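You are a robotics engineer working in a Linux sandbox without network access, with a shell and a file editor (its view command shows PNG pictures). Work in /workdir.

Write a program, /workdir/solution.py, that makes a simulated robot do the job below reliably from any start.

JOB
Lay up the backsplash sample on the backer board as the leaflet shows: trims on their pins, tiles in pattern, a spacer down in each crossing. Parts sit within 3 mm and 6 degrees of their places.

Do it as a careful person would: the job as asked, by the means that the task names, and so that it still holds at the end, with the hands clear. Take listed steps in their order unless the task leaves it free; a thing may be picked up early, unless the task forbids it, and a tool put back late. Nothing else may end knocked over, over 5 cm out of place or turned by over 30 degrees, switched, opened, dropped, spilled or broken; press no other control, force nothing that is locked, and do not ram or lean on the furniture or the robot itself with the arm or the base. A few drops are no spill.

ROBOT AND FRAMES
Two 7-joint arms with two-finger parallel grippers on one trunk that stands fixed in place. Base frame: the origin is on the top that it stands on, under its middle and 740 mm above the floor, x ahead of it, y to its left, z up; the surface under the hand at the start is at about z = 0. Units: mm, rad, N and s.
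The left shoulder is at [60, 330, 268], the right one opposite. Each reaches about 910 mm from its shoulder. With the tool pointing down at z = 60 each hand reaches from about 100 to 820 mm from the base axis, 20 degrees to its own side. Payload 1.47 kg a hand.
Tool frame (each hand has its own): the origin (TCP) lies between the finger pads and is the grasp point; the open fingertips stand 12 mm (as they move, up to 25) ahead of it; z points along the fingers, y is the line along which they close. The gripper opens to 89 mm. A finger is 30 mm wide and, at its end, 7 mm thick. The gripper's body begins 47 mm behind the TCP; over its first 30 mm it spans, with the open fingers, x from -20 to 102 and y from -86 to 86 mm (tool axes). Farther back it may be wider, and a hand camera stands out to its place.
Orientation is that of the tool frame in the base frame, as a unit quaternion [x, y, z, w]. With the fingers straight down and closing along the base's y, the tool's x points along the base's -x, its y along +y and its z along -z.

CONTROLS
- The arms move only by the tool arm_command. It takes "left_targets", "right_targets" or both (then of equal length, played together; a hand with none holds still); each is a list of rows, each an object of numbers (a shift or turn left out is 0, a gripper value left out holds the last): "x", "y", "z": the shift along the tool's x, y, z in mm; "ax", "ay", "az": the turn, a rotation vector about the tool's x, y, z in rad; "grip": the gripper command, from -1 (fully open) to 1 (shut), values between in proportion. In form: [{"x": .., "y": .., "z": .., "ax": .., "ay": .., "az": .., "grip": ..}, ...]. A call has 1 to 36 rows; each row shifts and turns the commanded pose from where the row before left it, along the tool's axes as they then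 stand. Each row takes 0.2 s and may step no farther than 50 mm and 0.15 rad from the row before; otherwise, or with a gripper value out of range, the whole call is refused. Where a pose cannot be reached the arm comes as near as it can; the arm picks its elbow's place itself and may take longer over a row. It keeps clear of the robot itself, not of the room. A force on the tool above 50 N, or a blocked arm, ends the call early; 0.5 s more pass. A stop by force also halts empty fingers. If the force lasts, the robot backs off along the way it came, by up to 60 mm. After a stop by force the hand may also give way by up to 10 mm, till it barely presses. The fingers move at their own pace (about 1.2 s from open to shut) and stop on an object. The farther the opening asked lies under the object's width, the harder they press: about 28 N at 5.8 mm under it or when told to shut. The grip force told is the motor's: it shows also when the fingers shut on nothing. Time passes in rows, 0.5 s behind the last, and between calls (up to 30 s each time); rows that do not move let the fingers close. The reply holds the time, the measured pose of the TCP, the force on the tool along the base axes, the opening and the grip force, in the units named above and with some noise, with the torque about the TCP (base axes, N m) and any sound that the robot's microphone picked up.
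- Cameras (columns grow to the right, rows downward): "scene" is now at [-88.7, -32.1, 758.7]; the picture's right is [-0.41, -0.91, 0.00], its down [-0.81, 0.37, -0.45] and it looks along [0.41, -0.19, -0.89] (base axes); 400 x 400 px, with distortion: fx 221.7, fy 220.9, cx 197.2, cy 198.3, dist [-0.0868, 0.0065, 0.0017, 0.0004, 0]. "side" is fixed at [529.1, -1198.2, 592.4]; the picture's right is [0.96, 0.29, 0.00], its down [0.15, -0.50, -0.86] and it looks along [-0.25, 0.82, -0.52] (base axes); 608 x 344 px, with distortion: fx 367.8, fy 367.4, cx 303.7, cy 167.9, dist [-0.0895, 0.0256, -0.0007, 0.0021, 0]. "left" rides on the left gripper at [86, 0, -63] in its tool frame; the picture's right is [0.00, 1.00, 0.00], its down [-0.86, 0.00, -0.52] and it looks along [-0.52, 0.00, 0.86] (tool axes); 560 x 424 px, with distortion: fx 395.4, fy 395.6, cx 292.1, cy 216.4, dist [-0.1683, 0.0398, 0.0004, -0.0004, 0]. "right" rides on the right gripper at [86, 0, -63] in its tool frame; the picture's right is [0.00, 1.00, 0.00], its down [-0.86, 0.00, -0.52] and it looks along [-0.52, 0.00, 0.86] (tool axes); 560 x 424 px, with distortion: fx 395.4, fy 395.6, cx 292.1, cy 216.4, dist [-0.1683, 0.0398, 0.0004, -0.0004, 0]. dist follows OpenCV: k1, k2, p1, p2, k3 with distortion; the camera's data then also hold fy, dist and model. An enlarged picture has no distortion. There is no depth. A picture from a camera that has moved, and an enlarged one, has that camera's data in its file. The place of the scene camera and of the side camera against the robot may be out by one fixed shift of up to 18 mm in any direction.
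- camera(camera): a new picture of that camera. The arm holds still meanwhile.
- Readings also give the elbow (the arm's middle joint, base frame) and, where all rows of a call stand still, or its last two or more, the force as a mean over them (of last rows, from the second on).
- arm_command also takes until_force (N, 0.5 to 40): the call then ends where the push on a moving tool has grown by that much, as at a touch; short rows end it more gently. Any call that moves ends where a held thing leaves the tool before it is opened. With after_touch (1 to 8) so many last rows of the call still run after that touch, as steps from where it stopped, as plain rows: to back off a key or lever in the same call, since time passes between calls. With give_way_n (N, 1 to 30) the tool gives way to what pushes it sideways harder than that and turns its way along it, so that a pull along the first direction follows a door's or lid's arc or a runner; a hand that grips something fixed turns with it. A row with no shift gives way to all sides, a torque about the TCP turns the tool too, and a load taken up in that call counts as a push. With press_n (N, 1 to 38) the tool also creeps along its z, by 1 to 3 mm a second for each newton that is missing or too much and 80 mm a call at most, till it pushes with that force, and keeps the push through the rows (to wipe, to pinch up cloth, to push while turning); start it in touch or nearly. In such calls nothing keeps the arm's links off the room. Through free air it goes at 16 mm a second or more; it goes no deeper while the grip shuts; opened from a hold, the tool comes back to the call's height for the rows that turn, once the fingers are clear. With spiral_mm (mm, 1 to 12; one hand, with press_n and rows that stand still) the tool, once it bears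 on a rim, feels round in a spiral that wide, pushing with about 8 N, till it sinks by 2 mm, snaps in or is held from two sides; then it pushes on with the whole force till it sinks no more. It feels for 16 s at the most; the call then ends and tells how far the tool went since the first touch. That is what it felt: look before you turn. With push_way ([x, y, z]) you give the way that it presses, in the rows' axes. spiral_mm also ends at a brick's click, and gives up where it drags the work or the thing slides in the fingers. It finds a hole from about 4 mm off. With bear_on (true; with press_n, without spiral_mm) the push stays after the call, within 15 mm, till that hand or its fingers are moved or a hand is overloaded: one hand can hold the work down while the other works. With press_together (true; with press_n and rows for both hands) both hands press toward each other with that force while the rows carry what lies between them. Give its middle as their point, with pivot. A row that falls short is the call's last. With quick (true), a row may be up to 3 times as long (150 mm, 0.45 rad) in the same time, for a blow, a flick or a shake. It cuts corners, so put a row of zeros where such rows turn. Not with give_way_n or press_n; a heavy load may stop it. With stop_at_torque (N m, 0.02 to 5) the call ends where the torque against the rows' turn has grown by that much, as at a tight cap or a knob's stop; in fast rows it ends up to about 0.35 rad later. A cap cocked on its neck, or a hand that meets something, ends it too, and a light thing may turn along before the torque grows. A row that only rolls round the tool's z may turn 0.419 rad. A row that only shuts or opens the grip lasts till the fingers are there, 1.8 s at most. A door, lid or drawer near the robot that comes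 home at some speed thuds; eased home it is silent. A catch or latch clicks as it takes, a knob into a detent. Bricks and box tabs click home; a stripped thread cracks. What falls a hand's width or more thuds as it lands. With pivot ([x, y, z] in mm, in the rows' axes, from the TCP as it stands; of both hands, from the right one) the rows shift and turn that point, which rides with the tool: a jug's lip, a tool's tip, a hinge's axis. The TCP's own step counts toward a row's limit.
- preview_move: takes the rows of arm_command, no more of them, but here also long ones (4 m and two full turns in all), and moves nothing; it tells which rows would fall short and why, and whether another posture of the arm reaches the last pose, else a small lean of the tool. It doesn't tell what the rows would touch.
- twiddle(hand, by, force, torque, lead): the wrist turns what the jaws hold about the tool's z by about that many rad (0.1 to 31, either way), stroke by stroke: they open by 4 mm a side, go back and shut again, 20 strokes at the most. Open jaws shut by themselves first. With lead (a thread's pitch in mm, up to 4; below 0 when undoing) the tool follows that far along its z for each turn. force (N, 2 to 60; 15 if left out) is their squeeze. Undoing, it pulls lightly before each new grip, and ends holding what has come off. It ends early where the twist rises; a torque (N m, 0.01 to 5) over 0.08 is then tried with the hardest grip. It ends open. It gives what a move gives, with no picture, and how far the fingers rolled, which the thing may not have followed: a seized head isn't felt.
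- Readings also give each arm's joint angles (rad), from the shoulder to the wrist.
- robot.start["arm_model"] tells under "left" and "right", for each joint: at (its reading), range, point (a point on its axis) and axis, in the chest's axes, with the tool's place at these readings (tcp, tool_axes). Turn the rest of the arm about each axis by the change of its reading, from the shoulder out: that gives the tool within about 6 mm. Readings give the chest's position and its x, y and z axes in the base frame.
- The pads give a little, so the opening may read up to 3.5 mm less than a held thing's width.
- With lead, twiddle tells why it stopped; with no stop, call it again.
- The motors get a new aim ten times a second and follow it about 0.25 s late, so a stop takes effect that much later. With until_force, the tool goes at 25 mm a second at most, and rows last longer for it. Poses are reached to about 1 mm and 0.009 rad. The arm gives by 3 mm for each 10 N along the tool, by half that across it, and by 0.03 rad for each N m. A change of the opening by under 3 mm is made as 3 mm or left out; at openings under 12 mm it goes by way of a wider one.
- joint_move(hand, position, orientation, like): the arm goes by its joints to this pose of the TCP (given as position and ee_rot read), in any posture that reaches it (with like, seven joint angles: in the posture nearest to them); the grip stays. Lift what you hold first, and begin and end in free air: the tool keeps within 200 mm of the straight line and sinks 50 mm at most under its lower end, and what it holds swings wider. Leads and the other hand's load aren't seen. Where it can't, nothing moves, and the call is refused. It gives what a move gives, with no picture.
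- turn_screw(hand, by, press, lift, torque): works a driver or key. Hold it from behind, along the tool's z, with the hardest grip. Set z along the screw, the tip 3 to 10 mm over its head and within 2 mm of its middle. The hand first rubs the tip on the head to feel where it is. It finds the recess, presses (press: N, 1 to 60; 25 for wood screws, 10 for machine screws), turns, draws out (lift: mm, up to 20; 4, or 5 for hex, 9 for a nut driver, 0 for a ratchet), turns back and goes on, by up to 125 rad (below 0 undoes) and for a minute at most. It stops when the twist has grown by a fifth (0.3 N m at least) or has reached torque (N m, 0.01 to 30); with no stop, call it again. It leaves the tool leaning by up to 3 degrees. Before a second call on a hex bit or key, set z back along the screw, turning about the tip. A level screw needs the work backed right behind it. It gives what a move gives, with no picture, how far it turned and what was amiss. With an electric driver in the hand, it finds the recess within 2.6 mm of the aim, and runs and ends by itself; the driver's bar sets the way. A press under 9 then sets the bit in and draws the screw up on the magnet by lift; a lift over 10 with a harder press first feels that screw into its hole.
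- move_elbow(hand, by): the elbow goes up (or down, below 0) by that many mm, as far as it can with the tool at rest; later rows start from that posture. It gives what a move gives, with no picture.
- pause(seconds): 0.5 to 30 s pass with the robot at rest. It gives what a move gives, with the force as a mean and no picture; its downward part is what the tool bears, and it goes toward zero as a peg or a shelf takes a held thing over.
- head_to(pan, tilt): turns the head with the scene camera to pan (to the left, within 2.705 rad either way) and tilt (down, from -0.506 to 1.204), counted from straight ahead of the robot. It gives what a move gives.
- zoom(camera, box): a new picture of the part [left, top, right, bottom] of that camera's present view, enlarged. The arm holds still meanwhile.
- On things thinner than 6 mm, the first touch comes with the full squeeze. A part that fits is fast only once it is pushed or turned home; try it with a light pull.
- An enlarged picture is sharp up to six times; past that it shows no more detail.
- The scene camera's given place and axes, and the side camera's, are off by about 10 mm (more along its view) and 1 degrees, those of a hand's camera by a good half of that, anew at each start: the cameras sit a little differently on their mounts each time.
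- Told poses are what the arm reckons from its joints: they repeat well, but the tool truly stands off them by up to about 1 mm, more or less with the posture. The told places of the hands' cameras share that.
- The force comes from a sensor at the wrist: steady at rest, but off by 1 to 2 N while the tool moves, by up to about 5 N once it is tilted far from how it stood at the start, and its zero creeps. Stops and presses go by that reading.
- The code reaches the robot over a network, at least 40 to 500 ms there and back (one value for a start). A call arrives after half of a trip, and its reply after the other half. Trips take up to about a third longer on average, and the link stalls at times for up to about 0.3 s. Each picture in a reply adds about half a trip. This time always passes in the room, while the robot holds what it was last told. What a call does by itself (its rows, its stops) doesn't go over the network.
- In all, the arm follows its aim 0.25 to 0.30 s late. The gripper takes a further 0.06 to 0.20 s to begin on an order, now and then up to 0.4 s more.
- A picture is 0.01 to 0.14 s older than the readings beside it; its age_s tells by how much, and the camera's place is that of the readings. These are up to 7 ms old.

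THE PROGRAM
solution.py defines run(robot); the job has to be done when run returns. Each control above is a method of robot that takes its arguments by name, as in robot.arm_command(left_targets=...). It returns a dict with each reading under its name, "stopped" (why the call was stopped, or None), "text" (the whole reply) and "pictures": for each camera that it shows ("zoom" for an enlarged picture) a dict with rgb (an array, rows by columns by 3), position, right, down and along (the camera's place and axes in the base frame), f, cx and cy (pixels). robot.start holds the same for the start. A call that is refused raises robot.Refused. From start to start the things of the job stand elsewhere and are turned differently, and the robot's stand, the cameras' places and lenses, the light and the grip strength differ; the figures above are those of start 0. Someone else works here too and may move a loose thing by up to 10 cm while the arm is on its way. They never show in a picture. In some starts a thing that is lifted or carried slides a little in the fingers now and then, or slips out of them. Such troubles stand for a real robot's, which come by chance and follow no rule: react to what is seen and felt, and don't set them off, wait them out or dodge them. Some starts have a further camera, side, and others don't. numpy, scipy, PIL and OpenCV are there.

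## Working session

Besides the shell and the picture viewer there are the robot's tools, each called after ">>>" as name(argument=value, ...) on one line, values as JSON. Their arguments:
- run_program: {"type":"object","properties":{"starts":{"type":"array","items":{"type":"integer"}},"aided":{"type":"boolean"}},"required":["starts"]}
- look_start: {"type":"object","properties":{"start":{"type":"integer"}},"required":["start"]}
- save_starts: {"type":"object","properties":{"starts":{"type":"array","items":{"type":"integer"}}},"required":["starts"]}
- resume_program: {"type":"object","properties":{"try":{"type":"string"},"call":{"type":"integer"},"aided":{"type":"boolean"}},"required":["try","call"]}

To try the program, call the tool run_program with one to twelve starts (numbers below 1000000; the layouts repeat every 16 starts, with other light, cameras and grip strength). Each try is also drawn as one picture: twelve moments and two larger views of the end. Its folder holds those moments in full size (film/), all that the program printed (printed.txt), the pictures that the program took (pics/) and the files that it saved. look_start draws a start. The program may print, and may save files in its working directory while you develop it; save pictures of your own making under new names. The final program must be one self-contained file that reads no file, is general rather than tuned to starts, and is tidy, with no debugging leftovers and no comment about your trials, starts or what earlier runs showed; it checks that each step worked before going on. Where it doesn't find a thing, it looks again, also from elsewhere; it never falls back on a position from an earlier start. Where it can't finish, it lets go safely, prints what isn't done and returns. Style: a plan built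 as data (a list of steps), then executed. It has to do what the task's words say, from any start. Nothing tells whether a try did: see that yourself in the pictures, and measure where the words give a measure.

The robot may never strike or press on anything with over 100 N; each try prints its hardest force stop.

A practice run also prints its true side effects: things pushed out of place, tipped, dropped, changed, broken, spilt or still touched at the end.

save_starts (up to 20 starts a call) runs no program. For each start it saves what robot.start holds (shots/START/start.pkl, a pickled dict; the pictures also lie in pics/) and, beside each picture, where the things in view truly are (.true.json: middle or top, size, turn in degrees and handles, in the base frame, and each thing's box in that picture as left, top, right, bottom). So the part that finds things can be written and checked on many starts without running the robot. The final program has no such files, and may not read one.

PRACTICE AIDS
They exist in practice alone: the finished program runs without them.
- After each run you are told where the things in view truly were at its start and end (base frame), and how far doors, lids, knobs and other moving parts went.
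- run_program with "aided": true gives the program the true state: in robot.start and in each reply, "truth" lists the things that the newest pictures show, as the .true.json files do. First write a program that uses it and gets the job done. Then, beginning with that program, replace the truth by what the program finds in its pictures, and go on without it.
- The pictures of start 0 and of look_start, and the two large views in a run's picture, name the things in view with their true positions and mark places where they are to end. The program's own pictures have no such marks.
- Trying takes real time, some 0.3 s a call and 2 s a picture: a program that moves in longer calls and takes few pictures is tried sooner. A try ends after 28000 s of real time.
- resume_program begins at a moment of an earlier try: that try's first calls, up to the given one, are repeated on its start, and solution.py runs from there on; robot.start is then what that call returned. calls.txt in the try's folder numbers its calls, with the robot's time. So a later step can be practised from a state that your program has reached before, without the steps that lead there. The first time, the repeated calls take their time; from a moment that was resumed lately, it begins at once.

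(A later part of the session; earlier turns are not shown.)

View /tmp/a.png

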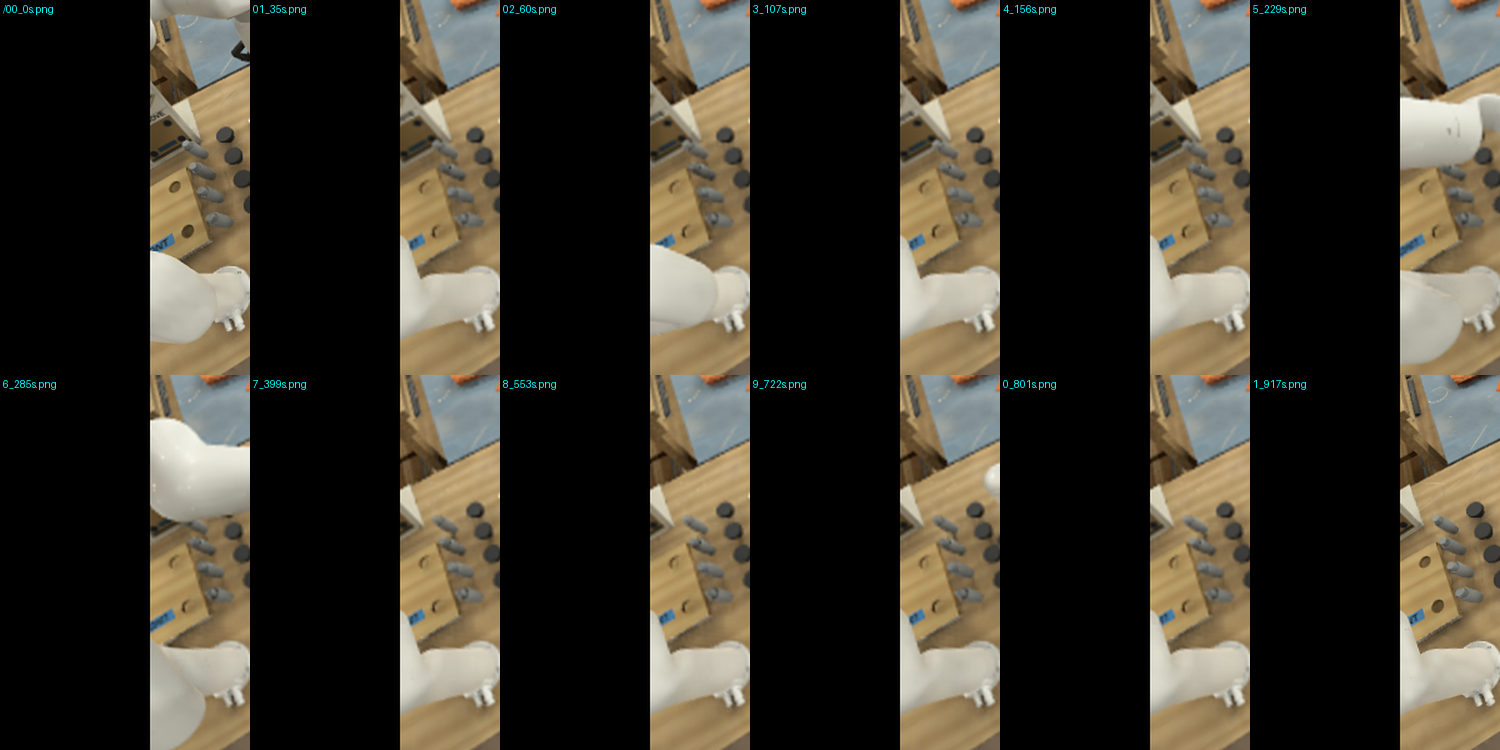

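View /tmp/b.png

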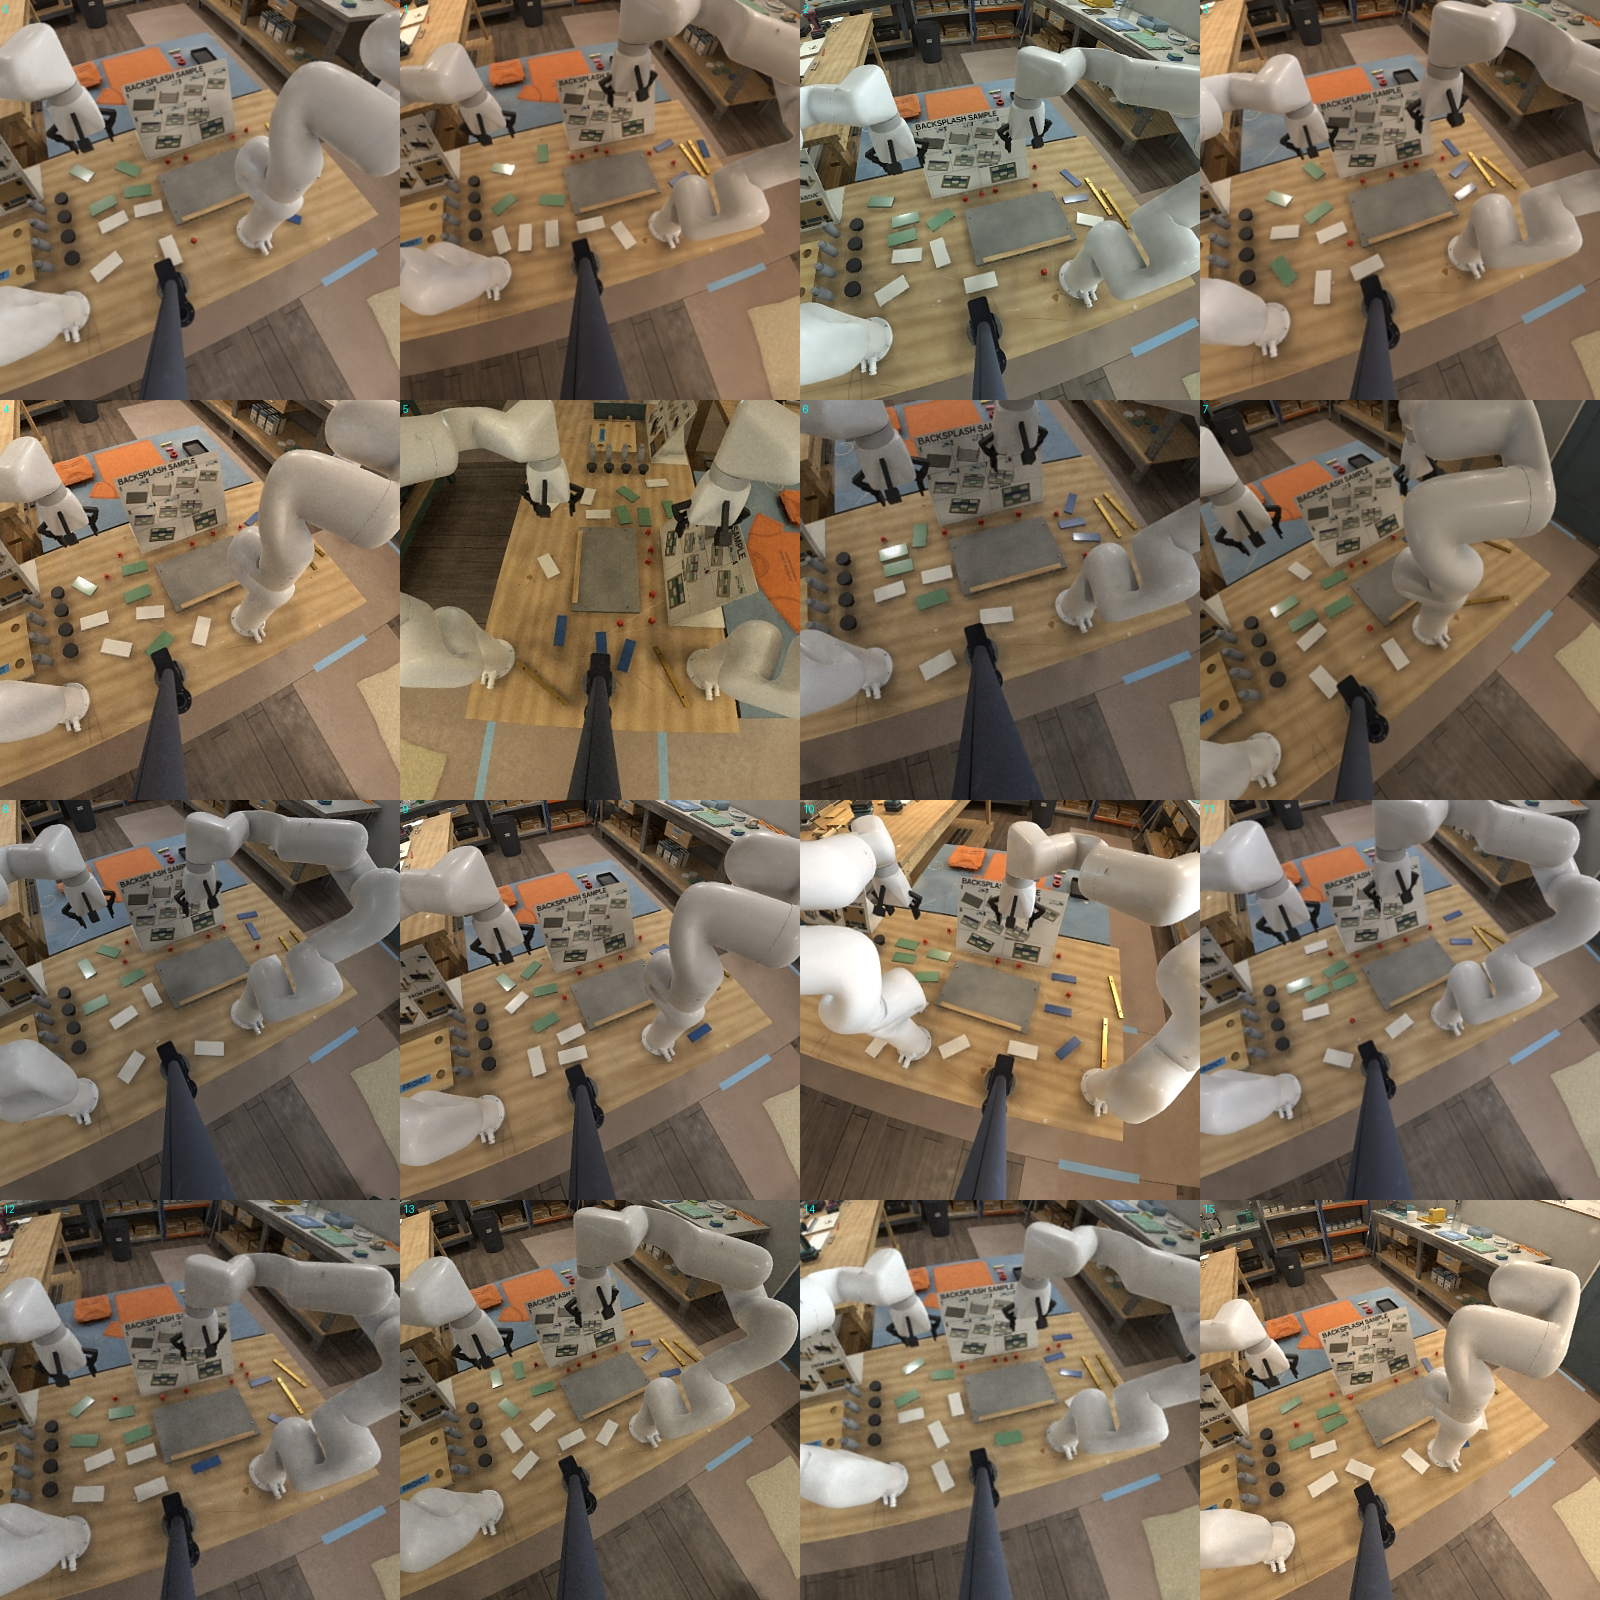

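```bash
cd /workdir && ls && wc -l src/* && cat src/p1*.py src/p2*.py
```

```text
dev
main.py
pics
runs
shots
solution.py
src
start0
  214 src/p1_geometry.py
  133 src/p2_things.py
  228 src/p3_vision.py
  234 src/p4_arm.py
  210 src/p5_mover.py
  333 src/p6_bench.py
  205 src/p7_handler.py
  159 src/p8_job.py
 1716 total
"""Lay up the backsplash sample: two trims, twelve tiles and six spacers on the backer board.

The hand cameras find the board, the leaflet (an obstacle) and the loose parts, and are calibrated
on the board's own lines.  PLAN is then worked off step by step.  Every part is lined up with the
board in one picture, set down by touch and looked at again before the next step begins.

Units are mm and rad.  Poses are 4 x 4 matrices, in the base frame unless said otherwise.
"""
import copy
import itertools
from dataclasses import dataclass, field, replace

import cv2
import numpy as np
from scipy.ndimage import gaussian_filter1d
from scipy.optimize import linprog
from scipy.spatial import ConvexHull, Delaunay
from scipy.spatial.transform import Rotation

# ------------------------------------------------------------------------------------ geometry

PI = np.pi
FINGERS_DOWN = np.diag([1.0, -1.0, -1.0, 1.0])


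def pose(x=0.0, y=0.0, z=0.0, yaw=0.0):
    c, s = np.cos(yaw), np.sin(yaw)
    return np.array([[c, -s, 0, x], [s, c, 0, y], [0, 0, 1, z], [0, 0, 0, 1.0]])


def twist(change):
    """The pose given by a shift and a rotation vector."""
    result = np.eye(4)
    result[:3, :3] = cv2.Rodrigues(np.array(change[3:], float))[0]
    result[:3, 3] = change[:3]
    return result


def untwist(frame):
    return np.concatenate([frame[:3, 3], cv2.Rodrigues(frame[:3, :3])[0].ravel()])


def frame_of(position, axes):
    result = np.eye(4)
    result[:3, :3] = Rotation.from_matrix(np.transpose(axes)).as_matrix()
    result[:3, 3] = position
    return result


def inverse(frame):
    return np.linalg.inv(frame)


def apply(frame, points):
    return np.asarray(points, float) @ frame[:3, :3].T + frame[:3, 3]


def heading(frame):
    return np.arctan2(frame[1, 0], frame[0, 0])


def level(frame):
    return pose(*frame[:3, 3], heading(frame))


def tilt(frame):
    return np.arccos(min(abs(frame[2, 2]), 1))


def raised(frame, by):
    return pose(z=by) @ frame


def at_height(frame, z):
    return raised(frame, z - frame[2, 3])


def wrap(angle, period=2 * PI):
    return (angle + period / 2) % period - period / 2


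def norm(vectors):
    return np.linalg.norm(vectors, axis=-1)


def unit(vectors):
    return vectors / np.maximum(norm(vectors), 1e-9)[..., None]


def apart(a, b):
    """The level distance between two poses."""
    return norm(a[:2, 3] - b[:2, 3])


def alike(a, b, distance, degrees):
    change = untwist(inverse(a) @ b)
    return norm(change[:3]) < distance and norm(change[3:]) < np.radians(degrees)


def between(a, b, step, turn):
    """Poses on the straight way from a to b, the last being b, at most step and turn apart."""
    change = untwist(inverse(a) @ b)
    count = int(np.ceil(max(norm(change[:3]) / step, norm(change[3:]) / turn, 1e-6)))
    return [a @ twist(change * k / count) for k in range(1, count + 1)]


def lattice(xs, ys, zs):
    return np.array(list(itertools.product(xs, ys, zs)), float)


class Solid:
    """A convex body."""

    def __init__(self, corners):
        self.hull = ConvexHull(corners)
        self.planes = np.unique(self.hull.equations.round(5), axis=0)
        self.middle = (self.hull.max_bound + self.hull.min_bound) / 2
        self.half = (self.hull.max_bound - self.hull.min_bound) / 2
        self.frame = np.eye(4)

    def at(self, frame):
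        moved = copy.copy(self)
        moved.frame = frame @ self.frame
        return moved

    def grown(self, by):
        larger = copy.copy(self)
        larger.planes, larger.half = self.planes - (0, 0, 0, by), self.half + by
        return larger

    def distance(self, points):
        """How far the points lie from the body's bounding box."""
        local = apply(inverse(self.frame), points) - self.middle
        return norm(np.maximum(np.abs(local) - self.half, 0))

    def hides(self, eye, points, depth=1.0):
        """Which rays from the eye meet the body before depth times the way to their point."""
        back = inverse(self.frame)
        eye = apply(back, eye)
        rate = (apply(back, points) - eye) @ self.planes[:, :3].T
        room = -0.15 - self.planes[:, 3] - self.planes[:, :3] @ eye
        cut = room / np.where(rate == 0, 1e-9, rate)
        enter = np.where(rate < 0, cut, 0).max(axis=-1)
        leave = np.where(rate >= 0, cut, np.inf).min(axis=-1)
        return (enter < leave) & (enter < depth) & (leave > 0)


def block(*layers):
    """A body about the z axis from layers of (half length, half width, z)."""
    return Solid(np.vstack([lattice((-x, x), (-y, y), (z,)) for x, y, z in layers]))


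def box(half_length, half_width, bottom, top):
    return block((half_length, half_width, bottom), (half_length, half_width, top))


def drum(*layers):
    """A round body about the z axis from layers of (radius, z)."""
    angles = np.arange(32) * PI / 16
    return Solid([(r * np.cos(a), r * np.sin(a), z) for r, z in layers for a in angles])


# A sketch is an array of marks by which a thing is recognised.  Each mark holds a point, the way
# its edge runs, the normals of the two faces that meet there, and a tint: weights on the logarithms
# of red, green and blue whose sum falls by about one across the edge, from the thing outward.

def stroke(a, b, normals, tint, step):
    a, b = np.array(a, float), np.array(b, float)
    count = max(1, round(norm(b - a) / step))
    return np.array([[a + (b - a) * (k + 0.5) / count, unit(b - a), *normals, tint]
                     for k in range(count)])


def drawn_line(a, b, tint, step):
    return stroke(a, b, ((0, 0, 1), (0, 0, -1)), tint, step)


def placed_sketch(frame, sketch):
    moved = sketch.copy()
    moved[:, :4] = sketch[:, :4] @ frame[:3, :3].T
    moved[:, 0] += frame[:3, 3]
    return moved


def outline(solid, tint, step):
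    hull, strokes = solid.hull, []
    for face, neighbours in enumerate(hull.neighbors):
        for corner, other in enumerate(neighbours):
            normals = hull.equations[[face, other], :3]
            if face < other and normals[0] @ normals[1] < 0.999:
                a, b = hull.points[np.delete(hull.simplices[face], corner)]
                strokes.append(stroke(a, b, normals, tint, step))
    return placed_sketch(solid.frame, np.concatenate(strokes))


@dataclass
class Model:
    """What a thing looks like: its sketch, and the bodies of it that may hide some of its marks."""
    sketch: np.ndarray
    bodies: tuple = ()
    one_colour: bool = False    # then a mark with another of the bodies behind it does not show either


def rim_probes(half_length, half_width, inside, outside, step):
    """Pairs of points just inside and just outside a rectangle."""
    pairs = []
    for sign in (-1, 1):
        for x in np.linspace(inside - half_length, half_length - inside, round(2 * half_length / step)):
            pairs.append([(x, sign * (half_width - inside)), (x, sign * (half_width + outside))])
        for y in np.linspace(inside - half_width, half_width - inside, max(3, round(2 * half_width / step))):
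            pairs.append([(sign * (half_length - inside), y), (sign * (half_length + outside), y)])
    return np.array(pairs)


# -------------------------------------------------------------------------- the things and the plan

@dataclass(eq=False)
class Kind:
    """A sort of part.  Its frame lies in the middle of its underside, x along its length."""
    name: str
    body: Solid
    model: Model
    tint: np.ndarray
    hue: tuple                  # ranges of log(red / green) and log(green / blue) against grey
    width: float                # between the finger pads
    tip_height: float           # of the fingertips over its underside, when it is held
    shifts: tuple               # how far from its middle, toward the camera, it may be gripped
    probes: np.ndarray = None
    symmetry: float = PI
    sides: int = 2              # the number of ways round that the hand can take it

    @property
    def height(self):
        return 2 * self.body.half[2]

    def footprint(self, margin, z=0.0):
        """Points all over its underside, widened by the margin."""
        return lattice(*(np.linspace(-half, half, int(half / 3) + 2) for half in self.body.half[:2] + margin), (z,))


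def tile_kind(name, width, tint, hue):
    half, tint = width / 2, np.array(tint)
    glaze = block((52, half, 6.5), (52, half, 8.2), (51.2, half - 0.8, 9))
    return Kind(name, box(52, half, 0, 9), Model(outline(glaze, tint, 3)), tint, hue, width, 2,
                (0, 15, -15, 30), rim_probes(52, half, 3, 5, 9))


def trim_kind():
    body, tint = box(98, 8, 0, 12), np.array([0, 3.0, -3.0])
    holes = [outline(drum((3.85, 11.9), (3.85, 12)).at(pose(x)), (-0.6, -0.6, 0), 1) for x in (-70, 70)]
    return Kind("trim", body, Model(np.concatenate([outline(body, tint, 3), *holes])), tint,
                ((0.0, 0.45), (0.39, 2.0)), 16, 2.4, (5, 20, 35), rim_probes(98, 8, 3, 13, 11))


def spacer_kind():
    blade, tint = block((11, 0.75, 0), (11, 1.5, 2.3), (11, 1.5, 9)), np.array([1.4, -1.4, 0])
    lumps = (blade, blade.at(pose(yaw=PI / 2)), drum((11, 9), (11, 10.5)),
             drum((7, 10), (7, 26.6), (5.6, 28)))
    model = Model(np.concatenate([outline(lump, tint, 1) for lump in lumps]), lumps, one_colour=True)
    return Kind("spacer", box(11, 11, 0, 28), model, tint, ((0.55, 3.0), (-0.4, 0.4)), 14, 11.6, (0,),
                symmetry=PI / 2, sides=8)


GREEN = tile_kind("green tile", 50, (-3.5, 3.5, 0), ((-0.7, -0.11), (0.03, 0.45)))
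WHITE = tile_kind("white tile", 50, (0, 0, 2.2), ((-0.08, 0.07), (-0.1, 0.1)))
LINER = tile_kind("blue liner", 34, (-1.8, 0, 1.8), ((-1.5, -0.04), (-1.2, -0.14)))
TRIM = trim_kind()
SPACER = spacer_kind()
KINDS = (GREEN, WHITE, LINER, TRIM, SPACER)

# The board's frame lies on the table under its middle, x along the batten and y away from it.
BOARD_TOP = 12.0
SLAB = block((185, 115, 0), (185, 115, 11), (184, 114, BOARD_TOP))
BATTEN = block((160, 9, 11), (160, 9, 18), (159.2, 8.2, 19)).at(pose(y=-104))
NOT_WOOD = np.array([-2.8, 0, 2.8])
WOOD_HUE = ((0.07, 0.26), (0.14, 0.36))
INK = np.array([-4.0, -4.0, -4.0])
BOARD_SKETCH = np.concatenate(
    [[mark for mark in outline(SLAB, NOT_WOOD, 5) if mark[0, 1] > -110 or abs(mark[0, 0]) > 165],
     [mark for mark in outline(BATTEN, -NOT_WOOD, 6) if mark[0, 1] > -97 or abs(mark[0, 0]) > 159]]
    + [drawn_line((-157, y, BOARD_TOP), (157, y, BOARD_TOP), INK, 4) for y in (-43, 11, 49, 103)]
    + [drawn_line((x, -88, BOARD_TOP), (x, 104, BOARD_TOP), INK, 4) for x in (-54, 54)])
BOARD_PROBES = np.array(
    [pair for pair in rim_probes(185, 115, 6, 14, 20) if pair[1, 1] > -115]
    + [[(x, -88), (x, -104)] for x in range(-150, 151, 20)]
    + [[(s * 174, y), (s * 146, y)] for s in (-1, 1) for y in (-101, -104, -107, -110)])

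# The leaflet is a card that leans back on a foot; its frame lies in the middle of its lower edge.
CARD = box(210, 150, -3, 0).at(twist([0, 75, 130, PI / 3, 0, 0]))
CARD_FOOT = box(212, 50, 0, 165).at(pose(y=150))
CARD_MODEL = Model(np.array([mark for mark in outline(CARD, NOT_WOOD, 8) if mark[0, 2] < 90]))
LEAFLET_SHAPE = Solid(np.vstack([lattice((-222, 222), (-8, 205), (-1,)), lattice((-222, 222), (145, 160), (272,))]))
LEAFLET_PROBES = np.array(
    [[(x, 7), (x, -7)] for x in range(-200, 201, 20)]
    + [[(s * 202, y), (s * 222, y)] for s in (-1, 1) for y in (3, 6, 9, 12)])

JOINT = 4.0
FINGER_ROOM = 15.0


@dataclass(frozen=True)
class Step:
    """One part and its place on the board."""
    name: str
    kind: Kind
    x: float
    y: float
    yaw: float = 0.0
    lead: float = 0.0           # a tile is set down this far out, for the finger, and pushed home

    @property
    def place(self):
        return pose(self.x, self.y, BOARD_TOP, self.yaw)


def row(number, y, ends, middle, lead=FINGER_ROOM - JOINT):
    places = (("left", -108.2, ends), ("right", 108.2, ends), ("middle", 0, middle))
    return [Step(f"row {number}, {side} {kind.name}", kind, x, y, lead=lead) for side, x, kind in places]


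PLAN = [
    Step("left trim", TRIM, -169.4, 3, PI / 2),
    Step("right trim", TRIM, 169.4, 3, PI / 2),
    *row(1, -69.9, ends=WHITE, middle=GREEN, lead=FINGER_ROOM),
    *row(2, -15.7, ends=GREEN, middle=WHITE),
    *row(3, 30.5, ends=LINER, middle=LINER),
    *row(4, 76.7, ends=WHITE, middle=GREEN),
    *[Step(f"{side} spacer over row {number}", SPACER, x, y)
      for number, y in ((1, -42.8), (2, 11.4), (3, 49.6)) for side, x in (("left", -54), ("right", 54))],
]


@dataclass(eq=False)
class Part:
    kind: Kind
    at: np.ndarray
    seen_from: float = 0.0      # the camera's distance when it was measured

    @property
    def solid(self):
        return self.kind.body.at(self.at)


class Setback(Exception):
    """Something did not go as meant; the step may be tried again."""
```

```bash
cd /workdir && cat src/p4*.py src/p5*.py
```

```text
# ---------------------------------------------------------------------------------------- arms

WIDEST = 88.9
FINGER_THICKNESS = 7.7
UPRIGHT_WRIST = 0.0
FLIPPED_WRISTS = (2.8, -2.8)        # angles of the fifth joint with which the hand gets close to its base
HEAD_POST = (box(65, 48, 0, 125).at(pose(-28)), box(70, 55, 0, 860).at(pose(-70)))


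def fingertip(opening):
    """How far the fingertips stand ahead of the TCP."""
    return np.interp(opening, (0, 15, 33, 50, 67, 89), (24.6, 25.6, 25.3, 23.5, 20, 13))


def finger_shapes(opening):
    """The two fingers in the tool's frame, a little larger than they are."""
    tip = fingertip(opening)
    layers = ((12, 10, tip + 1.5), (17, 17, tip - 14), (17, 32, -47))
    return [Solid(np.vstack([lattice((-x, x), side * (opening / 2 + np.array([-1.2, y])), (z,))
                             for x, y, z in layers])) for side in (-1, 1)]


def hand_balls(opening):
    """Balls (x, y, z, radius) in the tool's frame that fill the gripper and its camera."""
    tip, y = fingertip(opening), opening / 2
    finger = [(x, y + 4, tip - 4, 4) for x in (-9, -3, 3, 9)]
    finger += [(x, y + 7, tip - 24, 9) for x in (-7, 7)]
    finger += [(0, y + 13, tip - 48, 19), (0, y + 18, -62, 24), (0, 22, -105, 38)]
    body = [(86, 0, -68, 23), (55, 0, -90, 28), (0, 0, -150, 42), (0, 0, -195, 42), (0, 0, -247, 48)]
    return np.array([(x, side * y, z, r) for x, y, z, r in finger for side in (-1, 1)] + body)


class Arm:
    """One arm: its kinematics, its latest readings and its moves."""

    def __init__(self, robot, side):
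        self.robot, self.side = robot, side
        model = robot.start["arm_model"][side]
        chest = frame_of(robot.start["chest position"], robot.start["chest axes"])
        self.zero, self.limits = np.array(model["at"]), np.array(model["range"])
        self.pivots = apply(chest, model["point"])
        self.axes = unit(np.array(model["axis"]) @ chest[:3, :3].T)
        self.tool_at_zero = chest @ frame_of(model["tcp"], model["tool_axes"])
        self.screws = np.zeros((7, 4, 4))
        self.screws[:, :3, :3] = np.cross(np.eye(3), self.axes[:, None])
        self.screws[:, :3, 3] = np.cross(self.pivots, self.axes)
        self.base = self.pivots[0, :2]
        self.sense = np.sign(self.axes[0, 2])
        self.column = np.array([(*self.base, z, 52) for z in range(30, 280, 40)])
        self.column_shape = drum((70, -1), (66, 40), (62, 330)).at(pose(*self.base))
        self.mount = np.eye(4)                          # the camera's true place from its told one
        self.grey = np.log([118, 110, 98])              # the board as this camera shows it
        self.board = None                               # the board as this arm reckons it
        self.read(robot.start)
        self.aim = self.tool                            # the commanded pose, which rows go on from
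        self.rest = self.angles                         # its posture while the other arm works

    # Kinematics.

    def links(self, angles):
        turn = (np.asarray(angles) - self.zero)[..., None, None]
        frames = np.eye(4) + np.sin(turn) * self.screws + (1 - np.cos(turn)) * (self.screws @ self.screws)
        for k in range(1, 7):
            frames[..., k, :, :] = frames[..., k - 1, :, :] @ frames[..., k, :, :]
        return frames

    def joint_places(self, frames):
        return np.einsum("...kij,kj->...ki", frames[..., :3, :3], self.pivots) + frames[..., :3, 3]

    def tool_at(self, angles):
        return self.links(angles)[..., 6, :, :] @ self.tool_at_zero

    def solve(self, goal, angles, still=()):
        """The nearest joint angles that reach the goal without moving the joints named in still."""
        angles = np.array(angles, float)
        for _ in range(30):
            frames = self.links(angles)
            tool = frames[6] @ self.tool_at_zero
            error = np.concatenate([(goal - tool)[:3, 3] / 300,
                                    cv2.Rodrigues(goal[:3, :3] @ tool[:3, :3].T)[0].ravel()])
            if norm(error) < 1e-3:
                return angles
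            axes = np.einsum("kij,kj->ki", frames[:, :3, :3], self.axes)
            slope = np.hstack([np.cross(axes, tool[:3, 3] - self.joint_places(frames)) / 300, axes])
            slope[list(still)] = 0
            move = slope @ np.linalg.solve(slope.T @ slope + 1e-4 * np.eye(6), error)
            angles += move * min(1, 0.4 / np.abs(move).max())
        return None

    def allows(self, angles):
        return angles is not None and (np.abs(angles - self.limits.mean(axis=1))
                                       < np.ptp(self.limits, axis=1) / 2 - 0.025).all()

    def polar(self, frame):
        x, y = frame[:2, 3] - self.base
        return np.hypot(x, y), np.arctan2(y, x)

    def polar_pose(self, radius, bearing, z, yaw):
        x, y = self.base + radius * np.array([np.cos(bearing), np.sin(bearing)])
        return pose(x, y, z, yaw) @ FINGERS_DOWN

    def posture(self, goal, wrist):
        """Joint angles for the goal with the elbow up and the fifth joint at the given angle."""
        bearing = self.polar(goal)[1]
        roll = wrap(self.sense * (bearing - heading(goal)) + wrist)
        bend = 1.2 if wrist == UPRIGHT_WRIST else -0.5
        angles = self.solve(goal, (self.sense * bearing, 0, 0, 2.0, wrist, bend, roll), still=(4,))
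        if angles is not None:
            angles[6] = wrap(angles[6])
        return angles if self.allows(angles) else None

    def track(self, path, angles):
        """The postures that the arm goes through along a path, or None if it cannot."""
        postures = []
        for goal in path:
            angles = self.solve(goal, angles)
            if not self.allows(angles):
                return None
            postures.append(angles)
        return np.array(postures)

    def paths(self, start, end, angles):
        """Ways for the tool between two poses, swinging round the arm's base where they are long."""
        (r0, b0), (r1, b1) = self.polar(start), self.polar(end)
        roll = wrap(angles[6] + self.sense * (b1 - b0 - heading(end) + heading(start))) - angles[6]
        turn = b1 - b0 - self.sense * roll
        if apart(start, end) < 190 and abs(turn) < 0.8:
            yield between(start, end, 30, 0.14)
            return
        for middle in ((r0 + r1) / 2, r0, r1, 200, 450, 620):
            length = np.hypot(abs(r0 - middle) + abs(r1 - middle), max(r0, r1, middle) * (b1 - b0))
            shares = np.linspace(0, 1, int(max(length / 26, abs(turn) / 0.135)) + 2)[1:-1]
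            radii = r0 * (1 - shares) ** 3 + 3 * middle * shares * (1 - shares) + r1 * shares ** 3
            yield [self.polar_pose(radius, b0 + (b1 - b0) * (3 - 2 * share) * share ** 2,
                                   start[2, 3] + (end - start)[2, 3] * share, heading(start) + turn * share)
                   for radius, share in zip(radii, shares)] + [end]

    def link_balls(self, postures):
        """Balls (x, y, z, radius) along the upper arm and the forearm."""
        frames = self.links(postures)
        places = self.joint_places(frames)
        shoulder, elbow, wrist = places[..., 1, :], places[..., 3, :], places[..., 5, :]
        way = frames[..., 4, :3, :3] @ self.axes[4]
        knee = wrist - way * ((wrist - elbow) * way).sum(axis=-1, keepdims=True)
        centres = [shoulder + (elbow - shoulder) * share for share in (0, 0.25, 0.5, 0.75, 1)]
        centres += [knee + (wrist - knee) * share for share in np.linspace(0, 1, 7)]
        radii = np.broadcast_to(np.repeat([70, 58], (5, 7))[:, None], (*shoulder.shape[:-1], 12, 1))
        return np.concatenate([np.stack(centres, axis=-2), radii], axis=-1)

    # Readings and moves.

    def read(self, reply):
        turn = Rotation.from_quat(reply[f"{self.side}_ee_rot"]).as_matrix()
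        self.tool = frame_of(reply[f"{self.side}_position"], turn.T)
        self.angles = np.array(reply[f"{self.side}_joint angles"])
        self.opening = reply[f"{self.side}_width"]
        self.stopped = reply["stopped"]

    def rows(self, path):
        steps = [untwist(inverse(a) @ b) for a, b in zip([self.aim, *path], path)]
        return [dict(zip(("x", "y", "z", "ax", "ay", "az"), map(float, step))) for step in steps]

    def follow(self, stops, step=42.0, opening=None, **options):
        """Move the tool straight from stop to stop.  Tells whether it got to the last one."""
        path = [self.aim]
        for stop in stops:
            path += between(path[-1], stop, step, 0.145)
        for first in range(1, len(path), 36):
            part = path[first:first + 36]
            rows = self.rows(part)
            if opening is not None:
                rows[0]["grip"] = self.grip_value(opening)
            self.read(self.robot.arm_command(**{f"{self.side}_targets": rows}, **options))
            off = untwist(inverse(part[-1]) @ self.tool)
            if self.stopped or norm(off[:3]) > 3 or norm(off[3:]) > 0.03:
                self.take_up_aim([self.aim, *part])
                return False
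            self.aim = part[-1]
        return True

    def take_up_aim(self, path):
        """After a stop, the commanded pose lies on the path as far as the tool got."""
        dense = [goal for a, b in zip(path, path[1:]) for goal in between(a, b, 0.5, 0.005)]
        gaps = [norm(untwist(inverse(goal) @ self.tool) * (1, 1, 1, 100, 100, 100)) for goal in dense]
        self.aim = dense[np.argmin(gaps)] if min(gaps) < 2.5 else self.tool

    def go(self, *stops, **options):
        if not self.follow(stops, **options):
            raise Setback(f"the {self.side} hand did not get where it was sent")

    def go_exactly(self, goal):
        """Go to the goal, and make up for it if the tool comes to rest beside it."""
        self.go(goal)
        off = self.tool[:2, 3] - goal[:2, 3]
        if norm(off) > 0.6:
            self.aim = pose(*off * 0.7) @ self.aim
            self.go(goal)

    def feel_down(self, by, force):
        """Lower the tool gently till it meets something.  Tells how far short of by it stopped."""
        goal = raised(self.aim, -by)
        path = between(self.aim, raised(goal, 3), 3.5, 1) if by > 4 else []
        self.follow([*path, raised(goal, 1.5), goal], step=3.6, until_force=force)
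        return self.tool[2, 3] - goal[2, 3]

    @staticmethod
    def grip_value(opening):
        return float(np.clip(1 - 2 * opening / WIDEST, -1, 1))

    def set_opening(self, opening):
        self.read(self.robot.arm_command(**{f"{self.side}_targets": [{"grip": self.grip_value(opening)}]}))

    def reaches(self, path):
        """Ask the robot whether it can take the tool along a path."""
        picks = np.unique(np.linspace(0, len(path) - 1, 36).round().astype(int))
        reply = self.robot.preview_move(**{f"{self.side}_targets": self.rows([path[k] for k in picks])})
        return "fall short" not in reply["text"]

    def swing(self, angles, goal):
        """Go by the joints to the goal, in the given posture.  Tells whether that worked."""
        turn = Rotation.from_matrix(goal[:3, :3]).as_quat()
        try:
            self.read(self.robot.joint_move(hand=self.side, position=goal[:3, 3].tolist(),
                                            orientation=turn.tolist(), like=np.asarray(angles).tolist()))
        except self.robot.Refused:
            return False
        arrived = not self.stopped and norm((self.tool - goal)[:3, 3]) < 3
        self.aim = goal if arrived else self.tool
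        return arrived and np.abs(self.angles - angles).max() < 0.5

    def picture(self):
        return Picture(self.robot.camera(camera=self.side)["pictures"][self.side], self)


# ------------------------------------------------------------------------------ motion planning

SAFE_HEIGHT = 350.0         # of the TCP; above anything that stands on the bench
LOOK_HEIGHT = 100.0
CARRY_HEIGHT = 45.0         # of a carried part's underside
RELEASE = 4.0               # the fingers open by this much to let a part go
LOOK, GRASP, LIFT, CARRY, HOVER, SEAT = range(6)        # the stops of a route that moves a part


def carried_along(frames, balls):
    """Where balls that ride with a frame are for each of its poses."""
    centres = np.einsum("...ij,bj->...bi", frames[..., :3, :3], balls[:, :3]) + frames[..., None, :3, 3]
    return np.concatenate([centres, np.broadcast_to(balls[:, 3:], (*centres.shape[:-1], 1))], axis=-1)


def gap(moving, fixed):
    """The least gap between two sets of balls, for each pose of the moving set."""
    return (norm(moving[:, :, None, :3] - fixed[:, :3]) - moving[..., 3:] - fixed[:, 3]).min(axis=(1, 2))


@dataclass
class Route:
    """One of the ways to do a manoeuvre: tool poses to pass, and what the hand does on them."""
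    stops: list
    opening: float
    cost: float = 0.0
    arm: Arm = None             # None leaves the choice free
    part: Part = None           # the part that the fingers may touch
    hold: np.ndarray = None     # the tool in the part's frame, if the part is carried
    turn: float = 0.0           # which of the part's like turns it is set down in
    legs: list = field(default_factory=list)

    def balls(self, stop):
        """The hand and its load on the way to a stop."""
        if self.hold is None or stop <= LIFT:
            return hand_balls(self.opening)
        if stop == SEAT:
            return hand_balls(self.part.kind.width + RELEASE)
        half = self.part.kind.body.half
        spans = [np.linspace(-h + 7, h - 7, int(h / 8) + 1) for h in half[:2]]
        centres = apply(inverse(self.hold), lattice(*spans, (10,)))
        return np.vstack([hand_balls(self.part.kind.width), np.c_[centres, np.full(len(centres), 10)]])


class Mover:
    """Moves one arm at a time clear of the bench's things, with the other one parked."""

    def __init__(self, robot):
        self.arms = [Arm(robot, side) for side in ("left", "right")]
        self.active = None
        self.tall = list(HEAD_POST)
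        self.floor = SAFE_HEIGHT - 60       # the hands stay above this till the leaflet is found

    def low_things(self, but=None):
        return []

    def other(self, arm):
        return self.arms[1 - self.arms.index(arm)]

    def hand_slack(self, hand, spare):
        """The room that the hand's balls have left at each pose: to tall things, and to low ones."""
        centres, radii = hand[..., :3], hand[..., 3]
        tall = [(solid.distance(centres) - radii).min(axis=1) - 6 for solid in self.tall]
        tall += [gap(hand, arm.column) for arm in self.arms]
        low = [centres[..., 2] - self.floor]
        if (centres[..., 2] - radii).min() < 50:
            low += [solid.distance(centres) for solid in self.low_things(spare)]
        return np.min(tall, axis=0), (np.min(low, axis=0) - radii).min(axis=1)

    def slack(self, arm, postures, balls, spare=None):
        """The room that the whole arm has left in each posture, with the other arm at its rest."""
        hand, links = carried_along(arm.tool_at(postures), balls), arm.link_balls(postures)
        tall, low = self.hand_slack(hand, spare)
        room = [solid.distance(links[..., :3]) - 10 for solid in self.tall] + [links[..., 2] - 110]
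        other = self.other(arm)
        resting = np.vstack([other.link_balls(other.rest),
                             carried_along(other.tool_at(other.rest), hand_balls(WIDEST))])
        return np.min([tall, (np.min(room, axis=0) - links[..., 3]).min(axis=1),
                       gap(links, resting) - 20, gap(hand, resting) - 20], axis=0), low

    def swings_clear(self, arm, start, end):
        postures = np.linspace(start, end, int(np.abs(end - start).max() / 0.05) + 2)
        tall, low = self.slack(arm, postures, hand_balls(arm.opening))
        places = arm.tool_at(postures)[:, :3, 3]
        from_ends = np.minimum(norm(places - places[0]), norm(places - places[-1]))
        margin = np.minimum(from_ends / 4, 25) + min(tall[0], low[0], 0) - 0.1
        sunk = min(places[0, 2], places[-1, 2]) - places[:, 2].min()
        return (np.minimum(tall, low) >= margin).all() and sunk < 45

    def travel(self, arm, angles, goal):
        """Take the empty hand to the goal by the joints, by way of higher places where need be."""
        def higher(posture):
            tool = arm.tool_at(posture)
            radius, bearing = arm.polar(tool)
            upright = pose(*tool[:3, 3], heading(tool)) @ FINGERS_DOWN
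            drawn_in = arm.polar_pose(np.clip(radius, 280, 450), bearing, 260, heading(tool))
            ways = [arm.solve(at_height(upright, max(tool[2, 3], 210)), posture, still=(4,)),
                    arm.solve(drawn_in, posture, still=(4,)),
                    arm.posture(at_height(upright, SAFE_HEIGHT + 20), UPRIGHT_WRIST),
                    arm.posture(arm.polar_pose(330, bearing, SAFE_HEIGHT + 30, bearing), UPRIGHT_WRIST)]
            return [way for way in ways if arm.allows(way)]

        nodes = [arm.angles, *higher(arm.angles), *higher(angles)[::-1], angles]
        chains = {0: [arm.angles]}
        for end in (len(nodes) - 1, *range(1, len(nodes))):
            for start in sorted(chains, key=lambda k: len(chains[k])):
                if len(nodes) - 1 not in chains and self.swings_clear(arm, nodes[start], nodes[end]):
                    chains[end] = chains[start] + [nodes[end]]
                    break
        chain = chains.get(len(nodes) - 1)
        if chain is None:
            return False
        postures = []
        for start, end in zip(chain, chain[1:]):
            pieces = int(abs(end[0] - start[0]) / 1.3) + 1
            postures += list(np.linspace(start, end, pieces + 1)[1:])
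        return all(arm.swing(posture, arm.tool_at(posture)) for posture in postures[:-1]) and arm.swing(angles, goal)

    def withdraw(self, arm, height=LOOK_HEIGHT):
        if arm.aim[2, 3] < height - 5:
            arm.follow([at_height(arm.aim, height)])

    def park(self, arm):
        self.withdraw(arm)
        for bearing in np.sign(arm.base[1]) * np.radians((95, 75, 115)):
            goal = arm.polar_pose(400, bearing, SAFE_HEIGHT + 50, bearing)
            if self.travel(arm, arm.posture(goal, UPRIGHT_WRIST), goal):
                arm.rest = arm.angles
                return True
        return False

    def trace(self, arm, angles, route, from_here):
        """Go through a route in thought.  Gives its legs as lists of poses, or None."""
        legs = []
        for stop, (start, end) in enumerate(zip([arm.aim, *route.stops], route.stops)):
            if stop == 0 and not from_here:
                paths = [[end]]
            else:
                paths = arm.paths(start, end, angles)
            for path in paths:
                postures = arm.track(path, angles)
                if postures is not None and np.min(self.slack(arm, postures, route.balls(stop), route.part)) >= 0:
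                    break
            else:
                return None
            legs.append(path)
            angles = postures[-1]
        return legs

    def candidates(self, routes):
        """Routes with an arm and a wrist (None: as it stands), the most comfortable first."""
        ranked = []
        for route in routes:
            lean = tilt(route.stops[0]) > 0.2
            for arm in [route.arm] if route.arm else self.arms:
                radii, bearings = np.transpose([arm.polar(stop) for stop in route.stops])
                if radii.min() < 110 or radii.max() > (900 if lean else 728) or np.abs(bearings).max() > 2.9:
                    continue
                cost = route.cost + 2 * (arm is not self.active) + max(radii.max() - 640, 0) / 50
                cramped = max(260 - radii.min(), 0) / 25
                first = route.stops[0]
                if (arm is self.active and apart(first, arm.aim) < 130 and abs((first - arm.aim)[2, 3]) < 130
                        and abs(wrap(heading(first) - heading(arm.aim))) < 0.8):
                    ranked.append((cost - 1.5 + min(cramped, 1), route, arm, None))
                if radii.min() > 195:
                    twisted = np.abs(wrap(bearings - [heading(stop) for stop in route.stops])).max()
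                    ranked.append((cost + cramped + max(twisted - 2.4, 0), route, arm, UPRIGHT_WRIST))
                if radii.max() < 570 and first[2, 3] < 260:
                    ranked += [(cost + 4, route, arm, wrist) for wrist in FLIPPED_WRISTS]
        return [entry[1:] for entry in sorted(ranked, key=lambda entry: entry[0])]

    def ways(self, routes):
        """The routes that can be done, each with its arm and first posture, best first."""
        fitting = {}
        for route, arm, wrist in self.candidates(routes):
            if id(route) not in fitting:
                fitting[id(route)] = all(
                    np.min(self.hand_slack(carried_along(stop[None], route.balls(k)), route.part)) >= 0
                    for k, stop in enumerate(route.stops))
            if not fitting[id(route)]:
                continue
            angles = arm.angles if wrist is None else arm.posture(route.stops[0], wrist)
            legs = angles is not None and self.trace(arm, angles, route, wrist is None)
            if legs:
                yield replace(route, arm=arm, legs=legs), None if wrist is None else angles

    def possible(self, routes):
        return next(self.ways(routes), None) is not None

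    def enter(self, routes):
        """Bring a hand to the first stop of the best route.  Gives that route, or None."""
        for route, angles in itertools.islice(self.ways(routes), 8):
            arm = route.arm
            if self.active not in (None, arm) and not self.park(self.active):
                raise Setback("an arm cannot be parked")
            self.active = arm
            if angles is None:
                arrived = arm.follow(route.legs[0], opening=route.opening)
            else:
                self.withdraw(arm, min(LOOK_HEIGHT, route.stops[0][2, 3]))
                if abs(arm.opening - route.opening) > 4:
                    arm.set_opening(route.opening)
                arrived = self.travel(arm, angles, route.stops[0])
            if arrived and abs(arm.opening - route.opening) > 4:
                arm.set_opening(route.opening)
            if arrived and (len(route.legs) == 1 or arm.reaches(sum(route.legs[1:], []))):
                return route
        return None
```

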